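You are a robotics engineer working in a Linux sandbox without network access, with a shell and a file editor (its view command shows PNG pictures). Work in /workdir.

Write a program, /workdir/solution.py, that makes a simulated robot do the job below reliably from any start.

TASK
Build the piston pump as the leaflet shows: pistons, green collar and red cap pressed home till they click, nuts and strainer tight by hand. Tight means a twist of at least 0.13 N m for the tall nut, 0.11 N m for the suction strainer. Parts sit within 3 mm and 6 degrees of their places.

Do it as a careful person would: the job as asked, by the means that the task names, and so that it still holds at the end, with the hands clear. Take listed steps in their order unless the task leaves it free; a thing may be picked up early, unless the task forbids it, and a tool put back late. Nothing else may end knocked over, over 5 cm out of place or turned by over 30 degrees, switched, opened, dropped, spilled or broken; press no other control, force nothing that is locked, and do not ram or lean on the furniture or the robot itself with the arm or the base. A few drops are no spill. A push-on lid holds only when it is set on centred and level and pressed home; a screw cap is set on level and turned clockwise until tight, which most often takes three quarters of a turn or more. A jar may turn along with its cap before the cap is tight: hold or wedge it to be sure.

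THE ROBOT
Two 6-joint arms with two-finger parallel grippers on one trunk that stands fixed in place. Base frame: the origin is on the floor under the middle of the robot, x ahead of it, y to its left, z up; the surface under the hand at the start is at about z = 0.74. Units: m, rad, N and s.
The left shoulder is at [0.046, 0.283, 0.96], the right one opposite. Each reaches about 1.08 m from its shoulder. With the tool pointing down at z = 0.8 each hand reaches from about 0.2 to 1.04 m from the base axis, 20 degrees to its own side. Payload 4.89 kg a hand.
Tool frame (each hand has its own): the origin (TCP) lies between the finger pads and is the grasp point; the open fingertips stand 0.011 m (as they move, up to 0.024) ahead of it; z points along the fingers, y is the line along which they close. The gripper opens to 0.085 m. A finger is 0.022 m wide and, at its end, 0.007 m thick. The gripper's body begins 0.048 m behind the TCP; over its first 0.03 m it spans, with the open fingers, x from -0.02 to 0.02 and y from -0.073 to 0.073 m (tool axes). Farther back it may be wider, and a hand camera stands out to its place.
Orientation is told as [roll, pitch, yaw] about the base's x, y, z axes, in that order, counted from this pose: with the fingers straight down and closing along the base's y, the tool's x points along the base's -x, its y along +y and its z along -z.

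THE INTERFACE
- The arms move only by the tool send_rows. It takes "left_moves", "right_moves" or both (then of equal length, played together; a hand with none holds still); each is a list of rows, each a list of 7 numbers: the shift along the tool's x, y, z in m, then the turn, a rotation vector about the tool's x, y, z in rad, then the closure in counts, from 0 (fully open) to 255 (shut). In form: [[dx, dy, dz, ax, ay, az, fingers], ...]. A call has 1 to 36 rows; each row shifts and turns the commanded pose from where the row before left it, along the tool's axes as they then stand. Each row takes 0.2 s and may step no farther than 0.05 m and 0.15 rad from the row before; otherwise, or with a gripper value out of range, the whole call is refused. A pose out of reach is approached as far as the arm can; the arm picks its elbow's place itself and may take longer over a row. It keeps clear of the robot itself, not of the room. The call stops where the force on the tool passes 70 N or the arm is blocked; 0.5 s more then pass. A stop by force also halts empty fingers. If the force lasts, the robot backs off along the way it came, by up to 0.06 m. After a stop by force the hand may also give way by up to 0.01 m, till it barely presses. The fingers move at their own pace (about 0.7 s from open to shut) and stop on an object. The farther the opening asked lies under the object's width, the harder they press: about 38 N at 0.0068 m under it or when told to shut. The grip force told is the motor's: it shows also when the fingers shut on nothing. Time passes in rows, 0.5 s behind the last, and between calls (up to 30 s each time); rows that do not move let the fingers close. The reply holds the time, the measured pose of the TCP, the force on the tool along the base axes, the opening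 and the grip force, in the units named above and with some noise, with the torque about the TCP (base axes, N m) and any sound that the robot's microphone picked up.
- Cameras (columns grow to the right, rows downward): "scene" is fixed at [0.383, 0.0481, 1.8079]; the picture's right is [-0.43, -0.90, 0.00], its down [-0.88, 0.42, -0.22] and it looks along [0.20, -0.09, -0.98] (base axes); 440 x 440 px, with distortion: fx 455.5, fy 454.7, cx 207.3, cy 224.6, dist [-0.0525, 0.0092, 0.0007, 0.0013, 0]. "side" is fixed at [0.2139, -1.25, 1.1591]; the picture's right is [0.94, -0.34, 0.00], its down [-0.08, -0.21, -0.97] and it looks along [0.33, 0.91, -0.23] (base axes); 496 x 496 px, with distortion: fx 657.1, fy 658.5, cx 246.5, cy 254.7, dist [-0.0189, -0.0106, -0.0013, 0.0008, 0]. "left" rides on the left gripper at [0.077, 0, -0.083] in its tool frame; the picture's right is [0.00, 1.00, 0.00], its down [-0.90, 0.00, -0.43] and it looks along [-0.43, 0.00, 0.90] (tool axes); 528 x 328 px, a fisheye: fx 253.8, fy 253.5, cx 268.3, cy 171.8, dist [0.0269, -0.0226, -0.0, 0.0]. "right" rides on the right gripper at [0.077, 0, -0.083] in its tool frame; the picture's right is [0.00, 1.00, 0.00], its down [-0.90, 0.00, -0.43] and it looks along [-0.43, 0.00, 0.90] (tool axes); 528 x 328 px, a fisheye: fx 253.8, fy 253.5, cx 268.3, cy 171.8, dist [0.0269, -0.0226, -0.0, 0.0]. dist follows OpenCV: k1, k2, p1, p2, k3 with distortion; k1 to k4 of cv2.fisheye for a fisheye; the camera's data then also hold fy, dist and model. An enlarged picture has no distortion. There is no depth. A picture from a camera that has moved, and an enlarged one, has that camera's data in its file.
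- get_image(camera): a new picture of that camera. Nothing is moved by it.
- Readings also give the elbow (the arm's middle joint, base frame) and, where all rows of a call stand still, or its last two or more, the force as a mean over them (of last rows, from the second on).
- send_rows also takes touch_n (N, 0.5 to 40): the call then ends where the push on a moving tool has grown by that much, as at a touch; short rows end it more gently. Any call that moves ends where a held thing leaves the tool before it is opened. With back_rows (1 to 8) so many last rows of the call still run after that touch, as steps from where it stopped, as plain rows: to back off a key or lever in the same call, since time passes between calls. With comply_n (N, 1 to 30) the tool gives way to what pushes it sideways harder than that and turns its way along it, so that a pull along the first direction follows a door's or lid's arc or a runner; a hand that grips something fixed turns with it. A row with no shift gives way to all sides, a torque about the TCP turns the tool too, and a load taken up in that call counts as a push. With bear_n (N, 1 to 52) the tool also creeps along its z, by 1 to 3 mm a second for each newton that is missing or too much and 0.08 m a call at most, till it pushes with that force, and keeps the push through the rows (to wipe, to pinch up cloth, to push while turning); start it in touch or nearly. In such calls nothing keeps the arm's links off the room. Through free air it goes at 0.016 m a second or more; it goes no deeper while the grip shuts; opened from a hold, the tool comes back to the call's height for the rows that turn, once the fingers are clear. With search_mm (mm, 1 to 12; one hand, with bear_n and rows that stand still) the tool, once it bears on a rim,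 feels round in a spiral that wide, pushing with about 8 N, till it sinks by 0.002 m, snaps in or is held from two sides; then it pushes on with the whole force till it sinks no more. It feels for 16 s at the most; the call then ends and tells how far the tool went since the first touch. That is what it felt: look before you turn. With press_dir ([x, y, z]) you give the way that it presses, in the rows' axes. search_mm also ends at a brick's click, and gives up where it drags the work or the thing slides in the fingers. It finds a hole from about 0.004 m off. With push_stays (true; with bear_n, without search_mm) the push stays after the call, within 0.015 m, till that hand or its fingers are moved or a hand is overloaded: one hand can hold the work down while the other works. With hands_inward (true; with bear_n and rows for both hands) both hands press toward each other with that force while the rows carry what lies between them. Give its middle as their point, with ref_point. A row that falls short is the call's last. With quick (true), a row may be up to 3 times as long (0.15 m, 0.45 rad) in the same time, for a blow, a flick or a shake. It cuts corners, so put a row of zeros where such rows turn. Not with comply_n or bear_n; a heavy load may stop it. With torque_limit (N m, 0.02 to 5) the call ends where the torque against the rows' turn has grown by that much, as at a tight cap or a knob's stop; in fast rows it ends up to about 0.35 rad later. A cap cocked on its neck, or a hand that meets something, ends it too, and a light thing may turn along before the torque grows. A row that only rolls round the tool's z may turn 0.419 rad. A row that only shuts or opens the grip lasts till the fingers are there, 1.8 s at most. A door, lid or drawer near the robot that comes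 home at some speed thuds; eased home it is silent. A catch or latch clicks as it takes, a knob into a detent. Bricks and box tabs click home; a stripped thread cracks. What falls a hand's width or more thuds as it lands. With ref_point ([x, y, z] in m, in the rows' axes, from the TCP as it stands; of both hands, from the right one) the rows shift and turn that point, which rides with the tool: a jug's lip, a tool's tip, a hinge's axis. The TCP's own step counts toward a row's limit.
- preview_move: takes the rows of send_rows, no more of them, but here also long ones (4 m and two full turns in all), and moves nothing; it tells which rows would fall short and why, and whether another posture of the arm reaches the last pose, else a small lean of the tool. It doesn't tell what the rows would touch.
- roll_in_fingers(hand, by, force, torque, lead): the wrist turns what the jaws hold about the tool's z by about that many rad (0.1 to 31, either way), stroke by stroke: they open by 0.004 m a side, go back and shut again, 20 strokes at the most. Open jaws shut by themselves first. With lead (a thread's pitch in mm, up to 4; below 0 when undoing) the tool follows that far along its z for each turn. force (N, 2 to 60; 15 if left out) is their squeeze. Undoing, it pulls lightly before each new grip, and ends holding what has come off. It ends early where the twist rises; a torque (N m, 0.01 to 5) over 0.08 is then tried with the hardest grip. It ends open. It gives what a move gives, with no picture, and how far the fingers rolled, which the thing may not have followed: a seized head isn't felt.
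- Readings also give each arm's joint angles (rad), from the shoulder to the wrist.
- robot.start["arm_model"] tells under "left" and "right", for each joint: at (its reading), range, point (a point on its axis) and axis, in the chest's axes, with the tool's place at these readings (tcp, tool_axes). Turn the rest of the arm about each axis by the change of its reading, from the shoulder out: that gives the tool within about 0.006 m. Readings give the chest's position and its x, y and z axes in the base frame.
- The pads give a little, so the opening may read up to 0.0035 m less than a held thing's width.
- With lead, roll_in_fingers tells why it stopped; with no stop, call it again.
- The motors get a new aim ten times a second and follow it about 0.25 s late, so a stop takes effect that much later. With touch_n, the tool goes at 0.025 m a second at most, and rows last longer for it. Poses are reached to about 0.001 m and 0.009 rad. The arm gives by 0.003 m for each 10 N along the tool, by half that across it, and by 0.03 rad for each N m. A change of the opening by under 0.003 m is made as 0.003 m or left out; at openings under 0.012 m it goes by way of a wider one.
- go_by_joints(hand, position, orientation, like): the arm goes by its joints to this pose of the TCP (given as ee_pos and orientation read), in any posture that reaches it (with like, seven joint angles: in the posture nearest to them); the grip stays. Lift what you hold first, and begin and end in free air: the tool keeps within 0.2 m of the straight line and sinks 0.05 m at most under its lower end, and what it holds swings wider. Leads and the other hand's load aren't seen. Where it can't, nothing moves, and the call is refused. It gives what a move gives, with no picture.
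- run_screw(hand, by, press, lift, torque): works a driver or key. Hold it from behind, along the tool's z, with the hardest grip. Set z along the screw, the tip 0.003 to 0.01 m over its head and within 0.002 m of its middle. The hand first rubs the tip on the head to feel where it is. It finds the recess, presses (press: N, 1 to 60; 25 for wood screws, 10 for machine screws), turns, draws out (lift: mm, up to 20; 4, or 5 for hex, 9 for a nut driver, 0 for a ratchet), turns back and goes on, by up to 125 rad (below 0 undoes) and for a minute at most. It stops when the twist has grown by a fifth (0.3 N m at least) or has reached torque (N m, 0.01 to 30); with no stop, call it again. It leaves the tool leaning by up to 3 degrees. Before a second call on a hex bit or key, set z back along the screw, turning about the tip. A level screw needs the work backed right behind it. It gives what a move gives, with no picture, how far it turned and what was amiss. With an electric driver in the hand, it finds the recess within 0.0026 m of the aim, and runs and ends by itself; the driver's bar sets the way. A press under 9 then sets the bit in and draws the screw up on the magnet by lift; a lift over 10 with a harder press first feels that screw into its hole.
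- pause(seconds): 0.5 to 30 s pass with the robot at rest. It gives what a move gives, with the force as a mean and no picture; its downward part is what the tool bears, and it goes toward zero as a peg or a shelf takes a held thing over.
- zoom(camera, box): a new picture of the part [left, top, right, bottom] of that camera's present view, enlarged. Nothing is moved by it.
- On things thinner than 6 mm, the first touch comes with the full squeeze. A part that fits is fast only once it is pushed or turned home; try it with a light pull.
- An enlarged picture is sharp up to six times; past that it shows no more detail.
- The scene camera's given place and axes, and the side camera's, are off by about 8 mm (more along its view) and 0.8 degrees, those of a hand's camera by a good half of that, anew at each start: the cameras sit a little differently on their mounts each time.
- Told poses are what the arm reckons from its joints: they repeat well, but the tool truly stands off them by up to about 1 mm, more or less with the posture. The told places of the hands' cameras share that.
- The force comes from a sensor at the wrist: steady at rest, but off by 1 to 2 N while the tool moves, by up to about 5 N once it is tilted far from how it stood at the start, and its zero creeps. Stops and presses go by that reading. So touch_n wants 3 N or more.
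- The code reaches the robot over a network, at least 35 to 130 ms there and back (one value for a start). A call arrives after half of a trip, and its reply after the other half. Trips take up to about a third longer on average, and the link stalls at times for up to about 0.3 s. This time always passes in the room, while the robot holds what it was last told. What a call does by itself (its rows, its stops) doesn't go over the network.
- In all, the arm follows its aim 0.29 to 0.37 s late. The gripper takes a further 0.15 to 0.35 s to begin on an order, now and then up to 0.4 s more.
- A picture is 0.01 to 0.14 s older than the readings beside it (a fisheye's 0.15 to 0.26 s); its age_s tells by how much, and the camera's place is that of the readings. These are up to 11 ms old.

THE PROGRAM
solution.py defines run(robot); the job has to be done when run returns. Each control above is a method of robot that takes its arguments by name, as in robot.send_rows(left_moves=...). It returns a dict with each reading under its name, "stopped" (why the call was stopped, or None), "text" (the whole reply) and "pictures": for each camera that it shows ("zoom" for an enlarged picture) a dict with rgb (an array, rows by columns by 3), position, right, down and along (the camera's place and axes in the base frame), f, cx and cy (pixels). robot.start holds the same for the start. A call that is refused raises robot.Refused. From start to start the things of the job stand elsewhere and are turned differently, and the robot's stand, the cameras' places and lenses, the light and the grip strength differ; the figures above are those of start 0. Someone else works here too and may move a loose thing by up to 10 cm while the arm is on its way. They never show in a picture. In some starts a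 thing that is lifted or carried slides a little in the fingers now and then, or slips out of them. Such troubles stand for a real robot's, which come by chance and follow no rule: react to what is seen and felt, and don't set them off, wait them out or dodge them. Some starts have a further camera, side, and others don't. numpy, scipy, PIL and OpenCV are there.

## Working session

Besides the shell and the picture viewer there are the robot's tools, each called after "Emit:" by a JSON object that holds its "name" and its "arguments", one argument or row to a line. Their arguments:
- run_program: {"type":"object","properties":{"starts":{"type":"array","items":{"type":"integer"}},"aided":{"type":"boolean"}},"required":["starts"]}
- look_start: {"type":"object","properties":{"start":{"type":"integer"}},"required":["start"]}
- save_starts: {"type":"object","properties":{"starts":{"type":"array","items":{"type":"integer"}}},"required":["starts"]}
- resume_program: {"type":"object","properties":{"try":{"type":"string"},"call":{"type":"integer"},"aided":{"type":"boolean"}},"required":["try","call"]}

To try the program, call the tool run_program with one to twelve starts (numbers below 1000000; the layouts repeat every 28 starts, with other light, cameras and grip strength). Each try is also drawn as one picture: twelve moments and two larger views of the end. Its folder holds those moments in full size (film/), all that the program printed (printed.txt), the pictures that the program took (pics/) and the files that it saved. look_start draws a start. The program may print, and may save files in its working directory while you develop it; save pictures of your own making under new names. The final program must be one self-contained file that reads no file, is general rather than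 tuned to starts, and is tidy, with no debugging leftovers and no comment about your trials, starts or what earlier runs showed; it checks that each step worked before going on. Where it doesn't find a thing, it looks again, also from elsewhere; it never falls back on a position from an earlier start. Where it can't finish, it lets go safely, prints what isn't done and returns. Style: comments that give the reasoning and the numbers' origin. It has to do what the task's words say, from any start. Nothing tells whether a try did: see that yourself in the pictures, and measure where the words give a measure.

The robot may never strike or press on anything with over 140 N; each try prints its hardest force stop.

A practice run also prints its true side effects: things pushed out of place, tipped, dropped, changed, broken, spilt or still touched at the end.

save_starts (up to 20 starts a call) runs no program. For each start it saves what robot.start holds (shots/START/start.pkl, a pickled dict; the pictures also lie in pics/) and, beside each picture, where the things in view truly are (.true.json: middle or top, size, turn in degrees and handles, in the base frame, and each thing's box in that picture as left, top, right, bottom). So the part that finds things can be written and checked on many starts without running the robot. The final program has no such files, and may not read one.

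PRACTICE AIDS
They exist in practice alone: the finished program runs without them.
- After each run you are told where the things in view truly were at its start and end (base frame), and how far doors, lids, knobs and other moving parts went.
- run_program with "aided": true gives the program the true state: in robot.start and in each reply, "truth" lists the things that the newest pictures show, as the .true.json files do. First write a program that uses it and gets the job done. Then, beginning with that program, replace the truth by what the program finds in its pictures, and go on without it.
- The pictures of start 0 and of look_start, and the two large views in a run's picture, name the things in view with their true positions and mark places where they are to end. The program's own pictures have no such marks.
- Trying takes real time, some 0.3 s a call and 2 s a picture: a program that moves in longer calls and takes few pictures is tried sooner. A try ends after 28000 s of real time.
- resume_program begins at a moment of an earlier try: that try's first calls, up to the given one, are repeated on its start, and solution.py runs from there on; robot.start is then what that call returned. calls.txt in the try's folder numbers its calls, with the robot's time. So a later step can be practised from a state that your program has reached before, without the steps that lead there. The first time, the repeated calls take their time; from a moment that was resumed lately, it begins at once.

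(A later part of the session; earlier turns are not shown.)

```bash
cd /workdir && cat src/f_plan.py src/e_hand.py
```

```text
# ------------------------------------------------------------------------------------- the plan

class Grip:
    """A hold on a part: across this width, the hand at this pose in the part's axes. The less sure it is, the
    more fault counts against it, like so many mm less room."""

    def __init__(self, kind, width, frame, fault=0.):
        self.kind, self.width, self.frame, self.fault = kind, width, frame, fault

    def rise(self):
        """How far the hand has to draw back for the fingertips to clear the part by 6 mm."""
        return apply(inverse(self.frame), self.kind.shape.points)[:, 2].max() + tip_depth(self.width) + 6

    def attitude(self):
        """The part's pose over the origin when the hand leans so as to set it down squarely, as near to its
        first rest as may be."""
        kind, held = self.kind, inverse(self.frame)
        x, _, z = held[:3, 2 if abs(held[1, 2]) < 0.7 else 0]
        leans = np.arange(-4, 5) * 90 * DEG - np.arctan2(x, z)
        frames = [pose(pitch=lean) @ held for lean in sorted(leans, key=abs) if -36 * DEG < lean < 78 * DEG]
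        frame = min(frames, key=lambda frame: round(kind.quarter_turns(frame)))
        high = kind.height / 2 if abs(frame[2, 2]) > 0.7 else kind.radius
        return shifted(frame, UP * high - apply(frame, kind.middle))


def grips(kind, width, tips):
    """Holds across this width, with the fingertips at each of these poses on the part."""
    return [Grip(kind, width, frame @ pose(UP * tip_depth(width))) for frame in tips]


def all_round(low, count=24):
    return [pose(UP * low, k * 2 * np.pi / count) for k in range(count)]


# The holds in which a part can go to its place: as low on it as the fingers have room there.
GRIPS = [
    *grips(MAIN_BEARING, 42, all_round(5)),
    # Across its width the fingers keep 6 mm outward of its middle, to pass the stud at 192 degrees.
    *grips(ELEMENT, 30, [pose((6, 0, 12), turn) for turn in (0, np.pi)]),
    *grips(ELEMENT, 31.8, [pose((0, 0, 12), turn) for turn in (90 * DEG, -90 * DEG)]),
    # By head and spring, the pads 3 mm short of the spring's end. The hand leans back to pass the studs,
    # and may lean aside to pass a tall neighbour.
    *grips(PISTON, 14, [pose(pitch=-90 * DEG) @ pose(roll=roll) @ pose((-2, 0, -5), 0, -14 * DEG) for roll in span(12 * DEG, 12 * DEG)]),
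    *grips(CAMSHAFT, 14, all_round(46)),
    *grips(CAM_BEARING, 38, all_round(8)),
    *grips(COLLAR, 33, all_round(2.8)),
    *grips(TUBE, 15, all_round(11)),
    # The ring is too wide for the hand: one finger goes into its hole, midway between two stud holes.
    *grips(RING, 41.3, [pose(polar(45.3, angle, 2.5), angle + side * 90 * DEG)
                        for angle in (np.array([[0], [126], [246]]) + span(20, 20)).ravel() * DEG for side in (-1, 1)]),
    *grips(NUT, 17, all_round(4, 6)),
    *grips(CAP, 20, all_round(4)),
    *grips(STRAINER, 33.4, all_round(21)),
]
# Where a part is taken if it cannot go straight to its place: its width there, and how far from its foot.
WAISTS = {MAIN_BEARING: (42, 6), ELEMENT: (30, 13), PISTON: (14, 7), CAMSHAFT: (14, 52), CAM_BEARING: (38, 7), COLLAR: (33, 4),
          TUBE: (15, 15), NUT: (17.5, 6), CAP: (20, 8), STRAINER: (33.4, 20)}
LEANS = np.array([0, -28, 25]) * DEG             # from leaning back so far, the hand can lean over by a quarter turn


def ready_grips(thing):
    return [grip for grip in GRIPS if grip.kind is thing.kind and not thing.askew]


def any_grips(thing, solid):
    """All the ways to hold a part as it lies, if only to put it down elsewhere: round its waist or by its ends,
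    the hand upright or leaning, with the pads' middle or their edges. solid tells which points are taken."""
    kind, holds = thing.kind, []
    if kind is RING:
        return [grip for grip in GRIPS if grip.kind is RING]
    width, along = WAISTS[kind]
    pinches = [(width, frame) for frame in all_round(along, {ELEMENT: 4, NUT: 12}.get(kind, 24))]
    pinches += [(kind.height, pose(kind.middle, roll=roll * DEG)) for roll in (90, -90) if kind is not CAMSHAFT]
    depths = np.arange(6, -0.1, -0.5)            # of the fingertips, past the middle of the hold
    for width, pinch in pinches:
        x, y, z = (thing.frame @ pinch)[:3, 1]
        level = pose(apply(thing.frame, origin(pinch)), np.arctan2(-x, y), roll=np.arctan2(z, np.hypot(x, y)))
        corners = np.array([[(a, side * (width / 2 + b), -depth - 1.5) for a in (-11, 0, 11) for b in (1, 12) for side in (-1, 1)]
                            for depth in depths])
        for lean, aside in product(LEANS, (0, -7, 7)) if abs(z) < 0.6 else ():
            tips = level @ pose(pitch=lean) @ pose((aside, 0, 0))
            for depth in depths[~solid(apply(tips, corners)).any(axis=1)][:1]:
                frame = inverse(thing.frame) @ tips @ pose(UP * (tip_depth(width) - depth))
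                holds.append(Grip(kind, width, frame, 1 + abs(aside) / 3 + 2 * abs(lean) + 4 * abs(z) + max(3 - depth, 0) / 2))
    return ready_grips(thing) + holds


class Step:
    """A part and its place on the housing, and how it gets there.
    entry: it first meets its guide so far before that place.
    yaw: the hand's there, for a part that may sit turned any way.
    drop: it is let go so far before its place, where the fingers have no room to go on.
    force: the fingertips then push it home with this, opened by straddle and bearing top over its foot.
    click: whether that makes a sound.
    torque: it is screwed on instead, to this twist; run is the turn that takes it to its seat."""

    def __init__(self, kind, place, entry, yaw=None, drop=0., force=10., straddle=0., top=None, click=False, torque=0., run=0.):
        self.kind, self.place, self.entry, self.yaw, self.drop = kind, place, entry, yaw, drop
        self.force, self.straddle, self.top, self.click = force, straddle, top or kind.height, click
        self.torque, self.run = torque, run
        self.way = place[:3, 2] * (1 if kind is PISTON else -1)


def leaflet():
    elements = [pose(yaw=angle) @ pose((DOWEL_CIRCLE - DOWELS_AT, 0, DECK)) for angle in ELEMENT_ANGLES]
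    shaft = pose((0, 0, SEAT + 12 - 22), -90 * DEG)               # its flange rests on the main bearing
    ring = pose((0, 0, DECK + 26 + 14))                           # it rests on the tubes' shoulders
    # The twists are those asked for, with room for the 0.04 N m by which the wrist's sensor may be off.
    return [Step(MAIN_BEARING, pose((0, 0, SEAT)), DECK - SEAT, 0, drop=3.7, straddle=22),
            *[Step(ELEMENT, element, 16) for element in elements],
            *[Step(PISTON, element @ pose(BORE - [12, 0, 0], pitch=90 * DEG), 14, force=25, click=True) for element in elements],
            Step(CAMSHAFT, shaft, 22),
            Step(CAM_BEARING, shaft @ pose((THROW, 0, 24)), 14, 0, drop=8.5, straddle=27),
            Step(COLLAR, shaft @ pose((0, 0, 38)), 26, 0, drop=2, force=30, straddle=18, click=True),
            *[Step(TUBE, element @ pose(PORT - 8 * UP), 8, 0, force=20) for element in elements],
            Step(RING, ring, STUD_TOP - ring[2, 3], force=30, straddle=62, top=12),
            *[Step(NUT, ring @ pose(polar(STUD_CIRCLE, angle, 12)), 13, torque=0.2, run=39) for angle in STUD_ANGLES],
            Step(CAP, ring @ pose((*OUTLET[:2], 18.5)), 10.6, 0, force=25, click=True),
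            Step(STRAINER, ring @ pose((*NIPPLE[:2], 12)), 9, torque=0.17, run=20)]

# ------------------------------------------------------------------------------------ the hands
# A hand's axes: origin at the TCP, z up the fingers, y along their closing, the camera behind (at -x).

class Trouble(Exception):
    """A step did not work; it may on another attempt."""


class Hopeless(Exception):
    """Another attempt would only repeat this one."""


class Hand:
    FLIP = np.array([-1, 1, -1])                 # from the hand's axes to the tool's
    CAMERA = (-77, 0, 83)
    # The arm, from robot.start["arm_model"]: upper arm and forearm together, then the wrist's offsets.
    ARM, ASIDE, OUTWARD, WRIST = 817., 134., 100., 242.
    WOUND = 160 * DEG                            # the last joint has 175 degrees each way

    def __init__(self, robot, side):
        self.robot, self.side, self.sign = robot, side, 1 if side == "left" else -1
        self.offset, self.sounds = np.zeros(3), ""
        # The told places of TCP and camera disagree by a fixed shift of about 1 mm. Everything is found
        # with the camera, so the TCP's readings are brought into line with it.
        picture = self.read(robot.start)["pictures"][side]
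        self.offset = origin(camera_of(picture)) - apply(self.pose, self.CAMERA)
        self.read(robot.start)
        self.aim, self.closure = self.pose, 0    # what the robot was last told; its rows count from there
        self.arrivals = 0                        # how many free moves have confirmed that aim
        self.clear = None                        # where the last free move ended, if it did: a place to back out to
        self.load = None                         # the Grip, while it holds a part
        chest = np.array(robot.start["chest position"])
        self.base = (chest + robot.start["arm_model"][side]["point"][0]) * 1000
        self.lens = inverse(self.pose) @ camera_of(picture)
        self.fisheye = picture["f"], np.array([picture["cx"], picture["cy"]]), np.array(picture["rgb"].shape[1::-1])
        # The calibration: the camera's true place, the colour of grey, the housing as this arm reckons.
        self.mount_error, self.white, self.housing = np.eye(4), np.ones(3), None

    def read(self, reply):
        roll, pitch, yaw = reply[self.side + "_orientation"]
        self.pose = pose(np.array(reply[self.side + "_ee_pos"]) * 1000 + self.offset, yaw, pitch, roll)
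        self.opening = reply[self.side + "_grip_width"] * 1000
        self.force = length(reply[self.side + "_wrist_force"])
        self.torque = reply[self.side + "_wrist_torque"][2]       # against a clockwise turn
        self.sounds += reply.get("heard") or ""
        return reply

    # ---- what the arm can do

    def posture(self, frame):
        """The reach that the arm has to spare at this pose, and the angle of its last joint."""
        wrist = apply(frame, UP * self.WRIST) - self.base
        aside = np.arcsin(min(self.ASIDE / length(wrist[:2]), 1))
        ahead = polar(1, np.arctan2(wrist[1], wrist[0]) + self.sign * aside)
        outward = np.cross(np.cross(UP, ahead), frame[:3, 2])
        end = wrist - self.OUTWARD * outward / length(outward)
        return self.ARM - np.hypot(end @ ahead, end[2]), np.arctan2(-outward @ frame[:3, 1], outward @ frame[:3, 0])

    def spare_reach(self, frame):
        return self.posture(frame)[0]

    def twist(self, frame):
        return self.posture(frame)[1]

    def within_reach(self, frame, spare=15):
        """The pose, drawn towards the arm's base as far as need be."""
        inward = (self.base - origin(frame)) * [1, 1, 0]
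        for _ in range(200):
            if self.spare_reach(frame) >= spare:
                break
            frame = shifted(frame, inward * 5 / length(inward))
        return frame

    # ---- rows

    def row(self, move=np.eye(4)):
        turn = Rotation.from_matrix(move[:3, :3]).as_rotvec()
        return [*map(float, np.r_[self.FLIP * origin(move) / 1000, self.FLIP * turn]), self.closure]

    def rows_to(self, goal, step, eased=False):
        """Rows from the aim to the goal, turning the way round that the wrist allows."""
        start, end = (np.r_[origin(frame), Rotation.from_matrix(frame[:3, :3]).as_euler("xyz")[::-1]]
                      for frame in (self.aim, goal))
        change = end - start
        change[3] += 2 * np.pi * round((self.twist(goal) - self.twist(self.aim) - change[3]) / (2 * np.pi))
        count = max(length(change[:3]) / step, np.abs(change[3:]).sum() / 0.145, 0.5)
        shares = np.linspace(0, 1, int(np.ceil(count * (1.5 if eased else 1))) + 1)
        if eased:                                # starts and ends gently, at 1.5 times the mean speed midway
            shares = shares ** 2 * (3 - 2 * shares)
        frames = [pose(now[:3], *now[3:]) for now in start + shares[:, None] * change]
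        self.aim = goal
        return [self.row(inverse(a) @ b) for a, b in zip(frames, frames[1:])]

    def spin_rows(self, angle, pace=0.41):
        """Rows that only roll round the fingers, by at most pace each."""
        count = int(np.ceil(abs(angle) / pace))
        self.aim = self.aim @ pose(yaw=angle)
        return [self.row(pose(yaw=angle / max(count, 1)))] * count

    def finger_rows(self, opening):
        closure = int(np.clip(round((85 - opening) / 0.3333), 0, 255))       # 255 counts span the 85 mm
        changed, self.closure = closure != self.closure, closure
        return [self.row()] * changed

    def send(self, rows, **options):
        """Plays the rows; returns why they were stopped, or None."""
        for first in range(0, len(rows), 36):
            reply = self.read(self.robot.send_rows(**{self.side + "_moves": rows[first:first + 36]}, **options))
            if reply["stopped"]:
                self.aim, self.arrivals = self.pose, 0
            # The pads give by up to 3.5 mm; a nut may be caught across its corners.
            if self.load and ("left the tool" in (reply["stopped"] or "") or not -4.5 < self.opening - self.load.width < 3.2):
                self.aim, self.arrivals = self.pose, 0
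                raise Trouble(f"the {self.load.kind.name} is not in the fingers as it should be")
            if reply["stopped"]:
                return reply["stopped"]
        return None

    # ---- moves

    def move(self, *goals):
        """Through free air."""
        self.clear = None
        stopped = self.send([row for goal in goals for row in self.rows_to(goal, 45, eased=True)])
        miss = inverse(self.aim) @ self.pose
        if stopped or length(origin(miss)) > 10:
            self.aim, self.arrivals = self.pose, 0
            raise Trouble(f"the {self.side} arm did not get where it was sent: {stopped or 'out of reach'}")
        # After a contact the robot's aim is not known exactly. The arm arrives within 1 mm of it, by
        # chance on either side, so the mean of the arrivals since then tells it.
        self.arrivals = min(self.arrivals + 1, 5)
        self.aim = self.aim @ nudge(np.r_[origin(miss), Rotation.from_matrix(miss[:3, :3]).as_rotvec()] / self.arrivals)
        self.clear = goals[-1]

    def settle(self, goal):
        """Moves there, and asks once more if it stays off by more than the joints' steps or a touch explain."""
        for _ in range(3):
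            self.move(goal)
            if length(origin(self.pose) - origin(goal)) < 0.9 or self.force > 7:
                return
            self.arrivals = min(self.arrivals, 1)

    def feel(self, goal, touch=5., step=1.5):
        """Goes slowly till the goal or a touch; returns how far it stayed short."""
        way = origin(goal) - origin(self.aim)
        self.send(self.rows_to(goal, step), touch_n=touch)
        return float((origin(goal) - origin(self.pose)) @ way / max(length(way), 1e-6))

    def grope(self, way):
        """Feels round in a spiral for the hole beside which the held part has come down."""
        along = self.FLIP * (self.aim[:3, :3].T @ way)
        self.send([self.row()] * 8, bear_n=9, search_mm=3.5, press_dir=[float(v) for v in along])

    def turn(self, angle, pace, **options):
        """Turns clockwise round the fingers; returns how far it got."""
        before = self.twist(self.pose)
        self.send(self.spin_rows(-angle, pace), **options)
        return before - self.twist(self.pose)

    def unscrew(self):
        """Ends holding what has come off."""
        self.read(self.robot.roll_in_fingers(hand=self.side, by=-31, lead=-1.5, force=30))
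        self.aim, self.arrivals, self.closure = self.pose, 0, 255

    def open_to(self, opening):
        self.send(self.finger_rows(opening))

    def let_go(self):
        """Opens just enough to free the load, and draws the fingers back along themselves."""
        grip, self.load = self.load, None
        self.open_to(grip.width + 7)
        self.move(self.aim @ pose(UP * grip.rise()))

    # ---- the camera

    def view(self, box):
        self.read(self.robot.pause(seconds=0.5))                  # a picture is up to 0.26 s old
        picture = self.robot.zoom(camera=self.side, box=[int(round(v)) for v in box])["pictures"]["zoom"]
        return View(picture, self.pose, self.opening, self.mount_error, self.white, self.housing)

    def look(self, point, size):
        """An enlarged picture that spans size mm about the point."""
        f, centre, pixels = self.fisheye
        x, y, z = apply(inverse(self.pose @ self.lens @ self.mount_error), point)
        middle = centre + f * np.arctan2(np.hypot(x, y), z) * np.array([x, y]) / max(np.hypot(x, y), 1e-6)
        half = np.clip(f * np.arctan(size / 2 / length([x, y, z])), 44, 150)       # 44: six times enlarged
        middle = np.clip(middle, half, pixels - half)
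        return self.view([*(middle - half), *(middle + half)])

    def facing(self, point, distance, yaw, slant=25.5 * DEG):
        """The pose in which the camera looks at the point, so much off the vertical."""
        frame = pose(yaw=yaw, pitch=25.5 * DEG - slant)
        return self.within_reach(shifted(frame, point - apply(frame @ self.lens, UP * distance)))
```

```bash
cd /workdir && cat src/g_cell.py src/h_fetch.py
```

```text
# ------------------------------------------------------------------------- moving about the bench

def thinned(points, step):
    return np.unique(np.round(points / step), axis=0) * step


class Bench:
    """The two hands, and what they know of the things around the housing."""
    GAP = 4.                                     # between a pad and the part, before the fingers close
    # Where to look for parts, from the housing: a first round covers the mat, the rest overlap it.
    SPOTS = ([(x, y) for y in (300, 80, -170, -430) for x in (100, -110)]
             + [(0, y) for y in (-500, -300, 0, 190, 450)] + [(230, y) for y in (350, 100, -150, -420)])

    def __init__(self, robot):
        self.hands = [Hand(robot, "left"), Hand(robot, "right")]
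        self.active = self.hands[1]
        self.housing = pose((600, 0, 740))       # until it is found; the task gives the bench's height
        self.loose, self.fitted, self.slots = [], [], list(RACK_SLOTS)
        self.bare, self.snags = np.zeros((0, 3)), np.zeros((0, 3))    # points of free mat; where fingers were stopped
        self.leaflet = None                      # its pose, once it has been seen
        self.vain = []                           # each (kind, point) of a close look that did not find it
        self.album = {}                          # for a spot, the hand that looked at it and what it saw

    # ---- what is in the way

    def pump(self):
        """Points on the housing, its fixture and all that has been fitted, in the housing's axes."""
        fixture = [Shape(6.).polygon(rectangle(-a, a, -a, a), z).points for a, z in ((91, 7.3), (80, 16))]
        return np.vstack([*fixture, HOUSING.points, *[apply(step.place, step.kind.shape.points) for step in self.fitted]])

    def obstacles(self, without=None):
        """Points on top of everything that stands on the bench."""
        things = [thing.outline for thing in self.loose if thing is not without]
        return np.vstack([self.snags, apply(self.housing, self.pump()), *things])

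    def solids(self, housing, without=None):
        """The (shape, pose) of the pump's parts and of the loose ones."""
        return [(HOUSING, housing), *[(step.kind.shape, housing @ step.place) for step in self.fitted],
                *[(thing.kind.shape, thing.frame) for thing in self.loose if thing is not without and thing.quality > LIKELY]]

    def room(self, frame, opening, obstacles):
        """How far the hand, coming down along its fingers to this pose, keeps from the obstacles. Its outline
        was measured: fingers 22 by 8 mm for the last 18 mm, widening to the knuckles; camera; body."""
        x, y, z = apply(inverse(frame), obstacles).T
        rise = z + tip_depth(opening)
        fingers = np.max([np.abs(x) - np.interp(rise, [18, 36, 38], [11, 13.5, 19.5]),
                          np.abs(y) - opening / 2 - np.interp(rise, [18, 48, 75], [8, 31, 42]), -rise,
                          np.minimum(opening / 2 - self.GAP - np.abs(y), 40 - rise)], axis=0)
        camera = np.max([np.abs(x + 83) - 20, np.abs(y) - 20, 77 - z], axis=0)
        return float(np.min([fingers, camera, np.maximum(np.hypot(x, y) - 58, 80 - z)]))

    def bumps(self, frame):
        """Whether camera, knuckles, body or wrist come within 5 mm of the bench or the leaflet."""
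        corners = [(*corner, z) for box, z in ((rectangle(-103, 0, -20, 20), 77), (rectangle(-20, 20, -70, 70), 50)) for corner in box]
        points = apply(frame, [*corners, *loop(45, 80), *loop(50, 150), *loop(60, 220)])
        hits = points[:, 2] < self.housing[2, 3] + 5
        if self.leaflet is not None:
            x, y, z = apply(inverse(self.leaflet), points).T
            hits |= (x > z * CARD_LEAN - 6) & (np.abs(y) < CARD_HALF + 5) & (z < CARD_TOP + 5)
        return hits.any()

    def strain(self, hand, frame, opening=0., obstacles=None):
        """How awkward a pose is for the hand; infinite if it cannot be taken."""
        spare, twist = hand.posture(frame)
        spare = min(spare, hand.spare_reach(shifted(frame, UP * 50)))
        # Leaning far over towards the robot, the forearm would come down to the bench.
        folded = tilt_of(frame) > 35 * DEG and frame[0, 2] < 0.49 * np.sin(tilt_of(frame))
        if spare < 3 or abs(twist) > hand.WOUND + 3 * DEG or folded or self.bumps(frame):
            return np.inf
        room = 8 if obstacles is None else min(self.room(frame, opening, obstacles), 8)
        return np.inf if room < 0 else 8 - room + 2 - min(spare, 100) / 50 + 0.5 * abs(twist) + 0.3 * abs(yaw_of(frame))

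    def around(self, point, without=None):
        """The obstacles near a point, continued down to the bench for the sake of a leaning hand."""
        tops = self.obstacles(without)
        tops = tops[np.linalg.norm((tops - point)[:, :2], axis=1) < 330]
        points = np.vstack([tops, *[thinned(tops, 3) - UP * depth for depth in range(15, 120, 15)]])
        return points[points[:, 2] > self.housing[2, 3]]

    def travel(self, hand, goal):
        """Up, across and down, no higher than what stands on the way asks for."""
        hang, spread = 25, 75 + 300 * np.sin(max(tilt_of(hand.aim), tilt_of(goal)))
        if hand.load:
            hang, spread = max(32, length(origin(hand.load.frame))), spread + hand.load.kind.radius
        here, there = origin(hand.aim), origin(goal)
        corners = []
        for end in (here, there) if self.leaflet is not None and abs(here[1] - there[1]) > 100 else ():
            behind = apply(inverse(self.leaflet), end)[0] + 60
            if behind > 0:                       # a place beside the leaflet is left and entered from the front
                corners.append(end - behind * self.leaflet[:3, 0])
        route = [here, *corners, there]
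        passed = np.vstack([np.linspace(a, b, 30) for a, b in zip(route, route[1:])])
        tops = self.obstacles()
        near = cKDTree(passed[:, :2]).query(tops[:, :2])[0] < spread
        height = max(tops[near, 2].max(initial=self.housing[2, 3]) + hang + 12, min(here[2], there[2]))
        legs = [hand.aim]
        for point, turned in zip(route, [hand.aim] * (len(route) - 1) + [goal]):
            legs.append(hand.within_reach(shifted(turned, np.r_[point[:2], max(point[2], height)] - origin(turned)), 3))
        hand.move(*[b for a, b in zip(legs, legs[1:] + [goal]) if not np.allclose(a, b, atol=0.01)] or [goal])

    def rest(self, hand):
        """Sends a hand out of the way, high up on its own side."""
        aside = pose((400, hand.sign * 550, 1050))
        if length(origin(hand.aim) - origin(aside)) > 20:
            self.travel(hand, aside)

    def use(self, hand):
        self.rest(self.hands[hand is self.hands[0]])
        self.active = hand

    def nearest_hand(self, frame):
        """The hand in use if it gets there with ease, else the one that has more reach to spare."""
        return max(self.hands, key=lambda hand: min(hand.spare_reach(frame), 100) + 30 * (hand is self.active)
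                   + min(hand.sign * frame[1, 3] + 150, 0))

    # ---- looking

    def calibrate(self):
        """Finds the housing, and has each hand look at it from five sides."""
        right, found = self.hands[1], None
        self.use(right)
        for x, y in ((560, -100), (560, 150), (560, -350), (400, -100)):
            right.move(right.within_reach(pose((x, y, 1110))))
            found = find_housing(right.view((148, 0, 388, 240)), self.housing[2, 3])
            if found is not None:
                break
        else:
            raise Trouble("the housing was not found")
        self.housing = found
        for hand in self.hands[::-1]:
            self.use(hand)
            middle, views = apply(self.housing, UP * DECK), []
            for yaw, slant, distance in ((0, 25.5, 240), (0, 0, 240), (75, 25.5, 220), (0, 35, 320), (-75, 25.5, 220)):
                self.travel(hand, hand.facing(middle, distance, yaw * DEG, slant * DEG))
                views.append(hand.look(middle, 190))
            hand.mount_error, hand.housing, share = calibrate(views, self.housing)
            if share < 0.6:
                raise Trouble(f"the {hand.side} camera could not be calibrated")
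            deck = apply(hand.housing, np.vstack([loop(radius, DECK, 20) for radius in (30, 38, 45)]))
            hand.white = np.nanmedian(np.vstack([view.colours(deck) for view in views]), axis=0)
            self.housing = hand.housing

    def overlook(self, spot, hand=None):
        """A picture of 0.36 m of the bench about a spot, told from the housing; with the hand that took it."""
        point = origin(self.housing) + (*spot, 0)
        # The hand stays upright, 0.32 m over the bench, and never goes farther ahead than the housing's rim.
        frame = pose(point + (min(-8, 60 - spot[0]), 0, 320))
        hand = hand or self.nearest_hand(frame)
        self.use(hand)
        self.travel(hand, hand.within_reach(frame))
        hand.open_to(85)
        return hand, hand.look(point, 360)

    def survey(self, spot, kinds, thorough=True):
        """Notes what rests on mat and tray about a spot; if thorough, also faint matches and parts that have
        fallen over."""
        hand, view = self.overlook(spot, self.album.get(spot, [None])[0])
        others = [thing.outline for thing in self.loose if thing.kind not in [*kinds, TRAY] and thing.quality > LIKELY]
        things = [thing for thing in things_in(view, kinds, [apply(hand.housing, self.pump()), *others], thorough)
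                  if thing.quality > (FAINT if thorough else LIKELY) and self.worth_a_look(thing.kind, thing.middle)]
        self.loose = distinct(self.loose + things)
        self.bare = thinned(np.vstack([self.bare, free_mat(view)]), (30, 30, 20))
        return hand, view

    def misses(self, kind, point):
        return sum(other is kind and length((point - where)[:2]) < 12 for other, where in self.vain)

    def worth_a_look(self, kind, point):
        """Not so what is printed on the leaflet, nor a place that has been searched closely twice."""
        x, y, _ = (-1, 0, 0) if self.leaflet is None else apply(inverse(self.leaflet), point)
        return (x < 5 or abs(y) > CARD_HALF) and self.misses(kind, point) < 2

    def known(self, kind):
        things = [thing for thing in self.loose if thing.kind is kind]
        if kind is PISTON:
            things += [Thing(PISTON, rack.frame @ slot, rack.quality, rack=rack) for rack in self.known(RACK) for slot in self.slots]
        return things

    def missing(self):
        had = [thing.kind for kind in KINDS for thing in self.known(kind) if thing.quality > LIKELY]
        had += [step.kind for step in self.fitted]
        return [kind for kind in KINDS if had.count(kind) < kind.count]

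    def take_stock(self):
        for aside in (0, 130, -130):
            if self.leaflet is None:
                near = origin(self.housing) + (210, aside, 0)
                self.travel(self.active, self.active.facing(near, 540, 0))
                self.leaflet = find_leaflet(self.active.look(near, 750), near)
        for spot in self.SPOTS[:8]:
            self.album[spot] = self.survey(spot, [kind for kind in KINDS if kind is not PISTON], thorough=False)
        for spot in self.SPOTS[8:]:
            if self.missing():
                self.survey(spot, self.missing())
        self.album[0, 0] = self.overlook((0, 0))

    def search(self, kind, near):
        """Looks for a part that is gone: near a point first, then farther and farther from it."""
        near = tuple((near - origin(self.housing))[:2])
        for spot in [near, *sorted(self.SPOTS, key=lambda spot: (spot not in self.album, length(np.subtract(spot, near))))]:
            if kind not in self.missing():
                return
            hand, view = self.survey(spot, self.missing())
            for thing in sorted(self.known(kind), key=lambda thing: -thing.quality):
                if thing.quality <= LIKELY and kind in self.missing():
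                    self.inspect(self.nearest_hand(pose(thing.middle)), thing, 0)
            if spot in self.album:               # what has come to lie on something shows as a change
                fitted = [apply(hand.housing @ step.place, step.kind.shape.points) for step in self.fitted if spot != (0, 0)]
                known = fitted + [thing.outline for thing in self.loose if thing.kind.radius < 30 and thing.quality > LIKELY]
                for pixel in arrivals(view, self.album[spot][1], kind, known)[:3]:
                    point = view.on_level(pixel, hand.housing[2, 3] + DECK / 2)
                    if kind in self.missing() and self.worth_a_look(kind, point):
                        self.vain += [(kind, point)] * 2
                        self.examine(hand, kind, view, pixel)

    def examine(self, hand, kind, view, pixel):
        """Looks from three sides at what a pixel showed, and notes the part if that is it."""
        bench = hand.housing[2, 3]
        over_pump = length((view.on_level(pixel, bench + DECK) - origin(hand.housing))[:2]) < 100
        low, high = (view.on_level(pixel, bench + z) for z in (3, (100 if over_pump else 45) + kind.height / 2))
        middle, views = (low + high) / 2, []
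        self.use(hand)
        for yaw, slant in ((0, 25), (-80, 28), (80, 28), (0, 5), (-40, 40), (40, 40)):
            frame = hand.facing(middle, 210 + 2 * kind.radius, yaw * DEG, slant * DEG)
            if len(views) < 3 and self.strain(hand, frame, 85, self.around(middle)) < np.inf:
                self.travel(hand, frame)
                views.append(hand.look(middle, 80 + 2 * max(kind.radius, kind.height / 2)))
        thing = views and stray(views, kind, low, high, self.solids(hand.housing))
        if thing and thing.quality > STRAY:
            self.loose.append(Thing(kind, thing.frame, 1., None))
            self.vain = []

    def inspect(self, hand, thing, yaw):
        """Looks closely at a part, from two sides if need be, and corrects its pose. Forgets it if it is gone."""
        kind, obstacles, found = thing.kind, self.around(thing.middle), None
        top = thing.outline[:, 2].max()
        over = [hand.within_reach(pose((*thing.middle[:2], top + 50 + 1.5 * max(kind.radius, 20) + higher), turn), 8)
                for turn in (yaw, 0) for higher in (0, 30, 60)]
        over = [frame for frame in over if self.strain(hand, frame) < np.inf and self.room(frame, 85, obstacles) > 8]
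        self.use(hand)
        afar = [hand.facing(thing.middle, 250, 0, slant * DEG) for slant in (10, 25, 40)]
        for frame in over[:1] + [frame for frame in afar if not self.bumps(frame)][:1]:
            self.travel(hand, frame)
            hand.open_to(85)
            view = hand.look(thing.middle, max(85, 2.6 * kind.radius, 1.6 * kind.height))
            found = locate(view, kind, thing.middle, thing.level, 10)
            if found and found.quality > LIKELY:
                thing.frame, thing.quality = found.frame, found.quality
                if kind is RACK:
                    self.slots = [slot for slot in RACK_SLOTS if view.painted(thing.frame @ slot, PISTON.side.patches[:1]) > 0.5]
                return True
        self.loose.remove(thing)
        self.vain.append((kind, thing.middle))
        if found and found.quality > 0.2 and self.misses(kind, thing.middle) > 1 and kind is not RACK:
            self.examine(hand, kind, view, view.project(thing.middle))       # something is there: it may lean
        return False

    def oversee(self, hand):
        """Brings the camera over the pump. The housing has some play in its fixture and shifts under a push."""
        middle = apply(hand.housing, UP * DECK)
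        self.travel(hand, hand.facing(middle, 240, 0))
        hand.open_to(85)
        share, found = refine(hand.look(middle, 190), HOUSING, hand.housing, [2, 2, 0, 0, 0, 0.02], others=self.solids(hand.housing)[1:])
        if share > 0.5:
            change = inverse(hand.housing) @ found
            for each in self.hands:
                each.housing = each.housing @ change
            self.housing = hand.housing

# ------------------------------------------------------------------------------- fetching a part

class Fetcher(Bench):
    def placing(self, hand, step, grip):
        """The hand's pose that puts the part, so held, in its place."""
        place, turn = hand.housing @ step.place, yaw_of(grip.frame)
        if step.torque:                          # with the wrist wound back for a first stroke
            place = pose(origin(place), hand.WOUND - 10 * DEG - hand.twist(pose(origin(place))) - turn)
        elif step.yaw is not None:
            place = pose(origin(place), yaw_of(hand.housing) + step.yaw - turn)
        return place @ grip.frame

    def picks(self, thing, holds):
        """Of these holds, the ways to pick a part up as (strain, hand, grip), the easiest first."""
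        obstacles = self.around(thing.middle, without=thing.rack or thing)
        ways = [(self.strain(hand, thing.frame @ grip.frame, grip.width + 2 * self.GAP, obstacles)
                 + (hand is not self.active) + grip.fault, hand, grip) for hand in self.hands for grip in holds]
        return sorted([way for way in ways if way[0] < np.inf], key=lambda way: way[0])

    def direct(self, thing, step):
        """The easiest (strain, hand, grip) that takes the part straight to its place, or None."""
        ways = [(strain + self.strain(hand, shifted(self.placing(hand, step, grip), UP * step.entry)) + 10 * abs(grip.frame[1, 2]), hand, grip)
                for strain, hand, grip in self.picks(thing, ready_grips(thing))]
        return min([way for way in ways if way[0] < np.inf], key=lambda way: way[0], default=None)

    def relays(self, thing):
        """The ways to pick a part up in order to put it down again: (quarter turns then left, hand, grip), best first."""
        near = [(shape, inverse(where)) for shape, where in self.solids(self.housing, thing.rack or thing)
                if length(origin(where) - thing.middle) < 180]

        def solid(points):
            return sum(shape.contains(apply(into, points)) for shape, into in near) + (points[..., 2] < self.housing[2, 3]) > 0
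        ways = [(round(thing.kind.quarter_turns(grip.attitude())), hand, grip) for _, hand, grip in self.picks(thing, any_grips(thing, solid))]
        return sorted(ways, key=lambda way: way[0])

    def rests_for(self, hand, grip, near, without=None):
        """Poses on the free mat in which the hand can put the part down, the nearest first."""
        room, attitude = cKDTree(self.obstacles(without)[:, :2]).query(self.bare[:, :2])[0], grip.attitude()
        spots = self.bare[room > grip.kind.radius + 30, :2]
        for spot in sorted(spots, key=lambda spot: length(spot - near[:2])):
            rests = [pose((*spot, hand.housing[2, 3]), turn) @ attitude for turn in span(np.pi, 30 * DEG)[1:]]
            rest = min(rests, key=lambda rest: self.strain(hand, rest @ grip.frame))
            if self.strain(hand, rest @ grip.frame) < np.inf:
                if self.strain(hand, rest @ grip.frame, grip.width + 7, self.around(origin(rest), without)) < np.inf:
                    yield rest

    def plan(self, thing, step):
        """The hand and grip to pick a part with, and where to put it down first if it cannot go straight to its
        place: because it lies askew or on something, or is out of reach of the hand that gets to the pump."""
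        way = thing.level is not None and self.direct(thing, step)
        if way:
            return *way[1:], None
        relays = self.relays(thing)
        for left in (0, 1, 2):
            for _, hand, grip in [way for way in relays if way[0] == left][:6]:
                for rest in islice(self.rests_for(hand, grip, thing.middle, thing), 12 if left else None):
                    moved = Thing(thing.kind, rest)
                    if any(way[0] < left for way in self.relays(moved)) if left else self.direct(moved, step):
                        return hand, grip, rest
        return None, None, None

    def grasp(self, hand, thing, grip):
        """Lowers the open fingers round a part and closes them."""
        kind, pick = thing.kind, thing.frame @ grip.frame
        before = pick @ pose(UP * grip.rise())
        hand.open_to(grip.width + 2 * self.GAP)
        self.travel(hand, before)
        hand.settle(before)
        self.loose, self.vain = [other for other in self.loose if other is not thing], []
        if kind is not PISTON and thing.level is not None:        # of these too much may now be hidden
            view = hand.look(thing.middle, max(85, 2.6 * kind.radius))
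            look = kind.look(thing.frame)
            scores, count = edge_scores(view, look.shape, thing.frame, grid(1.4, 0.7), 0.7)
            if count and scores.max() < 0.3 * look.clarity:
                raise Trouble(f"the {kind.name} is no longer where it was")
        if hand.feel(pick, step=3) > 1.5:
            tips = [(0, side * (hand.opening / 2 + 4), -tip_depth(hand.opening)) for side in (-1, 1)]
            self.snags = np.vstack([self.snags, apply(hand.pose, tips)])
            raise Trouble(f"the fingers met something on their way to the {kind.name}")
        # The hand has arrived a little off, which counts except across the pads: they centre the part.
        miss = inverse(pick) @ hand.pose
        hand.load = Grip(kind, grip.width, grip.frame @ shifted(miss, (0, -miss[1, 3], 0)))
        hand.open_to(0)
        if thing.rack:
            self.slots = [slot for slot in self.slots if not np.allclose(thing.rack.frame @ slot, thing.frame)]
            if hand.feel(shifted(hand.aim, -17 * thing.frame[:3, 2]), touch=10, step=3) > 3:
                hand.let_go()
                self.slots = RACK_SLOTS          # to be counted anew
                raise Trouble("the piston did not come out of the rack")
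            hand.clear = hand.aim

    def put_down(self, hand, rest):
        kind, goal = hand.load.kind, rest @ hand.load.frame
        self.travel(hand, shifted(goal, UP * 20))
        hand.feel(shifted(goal, -UP * 10), step=3)
        self.loose.append(Thing(kind, rest))
        hand.let_go()

    def fetch(self, step):
        """Finds a part for this step and picks it up; returns the hand that holds it."""
        kind, seen, searches = step.kind, None, 0
        for _ in range(20):
            while not self.known(kind) and searches < 2:
                self.vain, searches = [], searches + 1
                self.search(kind, origin(self.active.pose))
            if not self.known(kind):
                break
            # A stray is taken first, for it may be in the way.
            thing = max(self.known(kind), key=lambda thing: (thing.level is None, thing.quality > LIKELY, -(self.direct(thing, step) or [99])[0]))
            hand, grip, rest = self.plan(thing, step)
            looker, target = hand or self.nearest_hand(pose(thing.middle)), thing.rack or thing
            if seen != (looker, target) and thing.level is not None:      # a hand goes by its own camera
                seen = looker, target
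                if not self.inspect(looker, target, yaw_of(thing.frame @ grip.frame) if grip else 0):
                    self.search(kind, thing.middle)
            elif hand is None:
                raise Trouble(f"the fingers have no way to get at the {kind.name}")
            else:
                self.use(hand)
                self.grasp(hand, thing, grip)
                if rest is None:
                    return hand
                self.put_down(hand, rest)
                seen = None
        raise Hopeless(f"no {kind.name} was found")
```

```bash
cd /workdir && cat x_strip.py; grep -E "STRIP|<tighten>" runs/029_start58/log.txt | cut -c1-200 | head -120; cat wrap.py | head -120
```

```text
_b0=Job.build
def _b(j):
    _b0(j); log('==== BUILT'); _print('BUILT')
    for step in (leaflet()[-1],leaflet()[-3]):
        th=j.screwed[step]; hand=th.hand; j.use(hand); hand.open_to(th.grip.width+9)
        j.travel(hand,shifted(j.wound_back(step),UP*th.grip.rise())); hand.feel(j.wound_back(step),step=3)
        slack=hand.torque; hand.open_to(0); hand.sounds=''; T=[]; t0=th.turned
        for _ in range(26):
            j.stroke(step,0.022,1); T.append((round((th.turned-t0)/DEG,1),round(hand.torque-slack,2),round(hand.opening,1),hand.sounds)); hand.sounds=''
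        log('STRIP',step.kind.name,[(float(a),float(b),float(c),d) for a,b,c,d in T]); j.leave(step)
Job.build=_b
   <tighten> (np.float64(0.69), np.float64(38.19))
   <tighten> (np.float64(0.59), np.float64(38.08))
   <tighten> (np.float64(0.43), np.float64(37.93))
   <tighten> (np.float64(0.1), np.float64(38.29))
   <tighten> (np.float64(0.04), np.float64(38.12))
   <tighten> (np.float64(0.08), np.float64(38.01))
   <tighten> (np.float64(0.17), np.float64(18.67))
STRIP suction strainer [(0.6, 0.15, 33.6, ''), (1.9, 0.16, 33.6, ''), (3.1, 0.16, 33.6, ''), (4.4, 0.18, 33.6, ''), (5.6, 0.19, 33.6, ''), (6.8, 0.2, 33.6, ''), (8.2, 0.2, 33.6, ''), (9.4, 0.2, 33.6, 
STRIP tall nut [(0.9, 0.27, 17.3, ''), (2.2, 0.21, 17.3, ''), (3.4, 0.22, 17.3, ''), (4.6, 0.2, 17.3, ''), (5.8, 0.22, 17.5, ''), (7.1, 0.32, 17.5, ''), (8.3, 0.29, 17.5, ''), (9.7, 0.31, 17.5, ''), (

# ======================================================================= development wrapper
import io,os,pickle,time,traceback,base64,zlib
np.set_printoptions(suppress=True,linewidth=170,precision=2)
_LOG=open('log.txt','w'); _N=[0]; _T0=time.time()
def log(*a):
    _LOG.write(' '.join(str(x) for x in a)+'\n'); _LOG.flush()
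_print=print; CAP_S=3300
def print(*a):
    log('PRINT',*a); _print(*a)
def six(f): 
    return np.r_[origin(f),Rotation.from_matrix(f[:3,:3]).as_euler('xyz')[::-1]/DEG]
NAMED={k.name:k for k in KINDS}
class _Proxy:
    def __init__(s,r): s.r=r; s.start=pickle.loads(zlib.decompress(base64.b64decode(STUB))) if STUB else r.start; s.Refused=r.Refused; s.job=None
    def __getattr__(s,name):
        def call(**k):
            _N[0]+=1
            if time.time()-_T0>CAP_S: print('TIME CAP'); raise _Stop()
            r=getattr(s.r,name)(**k)
            side=k.get('hand') or ('left' if 'left_moves' in k else 'right' if 'right_moves' in k else None)
            a={q:(len(v) if q.endswith('moves') else np.round(v,2) if q in('press_dir','ref_point') else v) for q,v in k.items()}
            if name=='send_rows': a['c']=k[side+'_moves'][-1][6]
            line=f'{_N[0]} {name.replace("send_rows","")} '+' '.join(f'{q.replace("_moves","")}={v}' for q,v in a.items())
            if side and side+'_ee_pos' in r:
                h=[h for h in s.job.hands if h.side==side][0]; o=r[side+'_orientation']
                p=pose(np.array(r[side+'_ee_pos'])*1e3+h.offset,o[2],o[1],o[0]); H=h.housing if h.housing is not None else np.eye(4)
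                line+=f" | t{r['time_s']:.0f} at{np.round(six(inverse(H)@p),1)} err{np.round(origin(p)-origin(h.aim),1)} F{np.round(r[side+'_wrist_force'],1)} Tq{np.round(r[side+'_wrist_torque'],2)} w{r[side+'_grip_width']*1e3:.1f} f{r[side+'_finger_force']}"
            txt=[l for l in r.get('text','').split('\n') if l.strip() and not l.startswith(('time_s','left_','right_','chest')) and 'joints allow' not in l]
            if name not in('zoom',): line+=' || '+' / '.join(txt)
            extra=[q for q in r if q not in s.start and q!='truth' and 'joints allow' not in q and 'mean force' not in q]
            if extra: line+=f' EXTRA {[(q,r[q]) for q in extra]}'
            log(line); return r
        return call
os.makedirs('fits',exist_ok=True)
_view=Hand.view; _VIEWS=[]
def _v(s,box):
    v=_view(s,box); v.n=_N[0]; v.side=s.side; v.im=None
    pic=dict(rgb=v.rgb.astype(np.uint8),f=v.f,cx=v.centre[0],cy=v.centre[1],position=origin(v.told)/1e3,right=v.told[:3,0],down=v.told[:3,1],along=v.told[:3,2])
    pickle.dump(dict(pic=pic,hand=s.pose,opening=s.opening,mount=s.mount_error,white=s.white,housing=s.housing,side=s.side,fitted=len(_JOB[0].fitted)),open(f'fits/{v.n:04d}.pkl','wb'))
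    cv2.imwrite(f'fits/{v.n:04d}.jpg',pic['rgb'][...,::-1])
    return v
Hand.view=_v
def _draw(view,t,others=()):
    im=view.rgb.astype(np.uint8)[...,::-1].copy(); P,_=t.kind.look(t.frame).shape.seen(t.frame,view,others)
    for u in view.project(apply(t.frame,P)): cv2.circle(im,(int(u[0]*16),int(u[1]*16)),14,(0,0,255),-1,cv2.LINE_AA,4)
    cv2.imwrite(f'fits/{view.n:04d}.jpg',im); pickle.dump((t.kind.name,t.frame),open(f'fits/{view.n:04d}.fit','wb'))
_loc=locate
def locate(view,kind,near,level,reach,fallen=True,others=()):
    t=_loc(view,kind,near,level,reach,fallen,others)
    if view.pixel_size(near)<.45:
        log(f'   fit@{view.n} {kind.name}',*((f'q {t.quality:.2f}','in housing',np.round(six(inverse(view.housing)@t.frame),1),'tilt',round(tilt_of(t.frame)/DEG)) if t else ('NONE',)))
        if t: _draw(view,t)
    return t
_stray=stray
def stray(views,kind,low,high,others):
    t0=time.time(); t=_stray(views,kind,low,high,others)
    pickle.dump(([v.n for v in views],kind.name,low,high,[(k.name,w) if k else (None,w) for s,w in others for k in [next((k for k in KINDS if k.shape is s),None)]]),open(f'fits/{views[0].n:04d}.stray','wb'))
    log(f'   STRAY@{[v.n for v in views]} {kind.name} {time.time()-t0:.0f}s',*((f'q {t.quality:.2f}','middle',np.round(t.middle-origin(views[0].housing),1),'tilt',round(tilt_of(t.frame)/DEG)) if t else ('NONE',)))
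    if t:
        for v in views: _draw(v,t,others)
    return t
_arr=arrivals
def arrivals(view,before,kind,known):
    r=_arr(view,before,kind,known); log(f'   arrivals@{view.n} vs {before.n}',[np.round(p) for p in r]); return r
_STEPS=leaflet(); leaflet=lambda:_STEPS
class _P(pickle.Pickler):
    def persistent_id(s,o):
        if isinstance(o,Kind): return ('kind',o.name)
        if isinstance(o,Step): return ('step',_STEPS.index(o))
        if isinstance(o,Hand): return ('hand',_JOB[0].hands.index(o))
        if isinstance(o,View): return ('view',dict(rgb=o.rgb.astype(np.uint8),f=o.f,cx=o.centre[0],cy=o.centre[1],position=origin(o.told)/1e3,right=o.told[:3,0],down=o.told[:3,1],along=o.told[:3,2]),o.hand_pose,85.,inverse(o.told)@o.camera,o.white,o.housing,o.n)
        if isinstance(o,(Thing,Grip,Thread)): return (type(o).__name__,o.__dict__)
class _U(pickle.Unpickler):
    def persistent_load(s,p):
        if p[0]=='kind': return NAMED[p[1]]
        if p[0]=='step': return _STEPS[p[1]]
        if p[0]=='view': v=View(*p[1:7]); v.n=p[7]; return v
        if p[0]=='hand': return _JOB[0].hands[p[1]]
        o=object.__new__(globals()[p[0]]); o.__dict__.update(p[1]); return o
def _save(j):
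    st=dict(hands=[{k:v for k,v in h.__dict__.items() if k!='robot'} for h in j.hands],fitted=len(j.fitted),
            rest={k:v for k,v in j.__dict__.items() if k not in('hands','fitted','refused')})
    b=io.BytesIO(); _P(b).dump(st)
    pickle.dump(dict(n=_N[0],blob=b.getvalue()),open(f'state{len(j.fitted):02d}.pkl','wb')); log(f'==== checkpoint {len(j.fitted)} call {_N[0]} real {time.time()-_T0:.0f}s')
class _Stop(BaseException): pass
class _Fitted(list):
    def append(s,x):
        list.append(s,x); _save(_JOB[0])
        if len(s)>=STOP: raise _Stop()
_JOB=[None]; _init=Job.__init__; _cal=Job.calibrate; _stock=Job.take_stock
def _i(j,robot):
    _init(j,robot); robot.job=j; _JOB[0]=j; j.fitted=_Fitted()
    if STATE:
        st=pickle.loads(zlib.decompress(base64.b64decode(STATE))); _N[0]=st["n"]; st=_U(io.BytesIO(st['blob'])).load(); log('==== checkpoint',st['fitted'],'resumed')
        j.fitted=_Fitted(leaflet()[:st['fitted']]); j.__dict__.update(st['rest'])
        for h,d in zip(j.hands,st["hands"]): h.__dict__.update(d)
def _c(j):
    if not STATE:
        _cal(j)
        for h in j.hands: log('cal',h.side,six(h.mount_error),six(h.housing),h.white)
def _s(j):
    if not STATE:
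        _stock(j); log('stock',[(t.kind.name,round(t.quality,2),np.round(t.middle-origin(j.housing)),round(tilt_of(t.frame)/DEG)) for t in j.loose],'leaflet',None if j.leaflet is None else six(inverse(j.housing)@j.leaflet)); _save(j)
        if STOP==0: raise _Stop()
Job.__init__=_i; Job.calibrate=_c; Job.take_stock=_s
_run=run
def run(robot):
    try: _run(_Proxy(robot))
    except _Stop: pass
    except Exception: log(traceback.format_exc()); _print(traceback.format_exc()[-500:])
    _print('fitted',len(_JOB[0].fitted),'calls',_N[0],'real',round(time.time()-_T0))
_over=Bench.oversee
def _o(j,hand):
    h0=hand.housing; _over(j,hand); log('   housing moved',six(inverse(h0)@hand.housing)[[0,1,3]] if hand.housing is not h0 else 'NOT FOUND')
Bench.oversee=_o

def _trace(cls,name,show=lambda r,*a:r):
    f=getattr(cls,name)
    def g(j,*a,**k):
```

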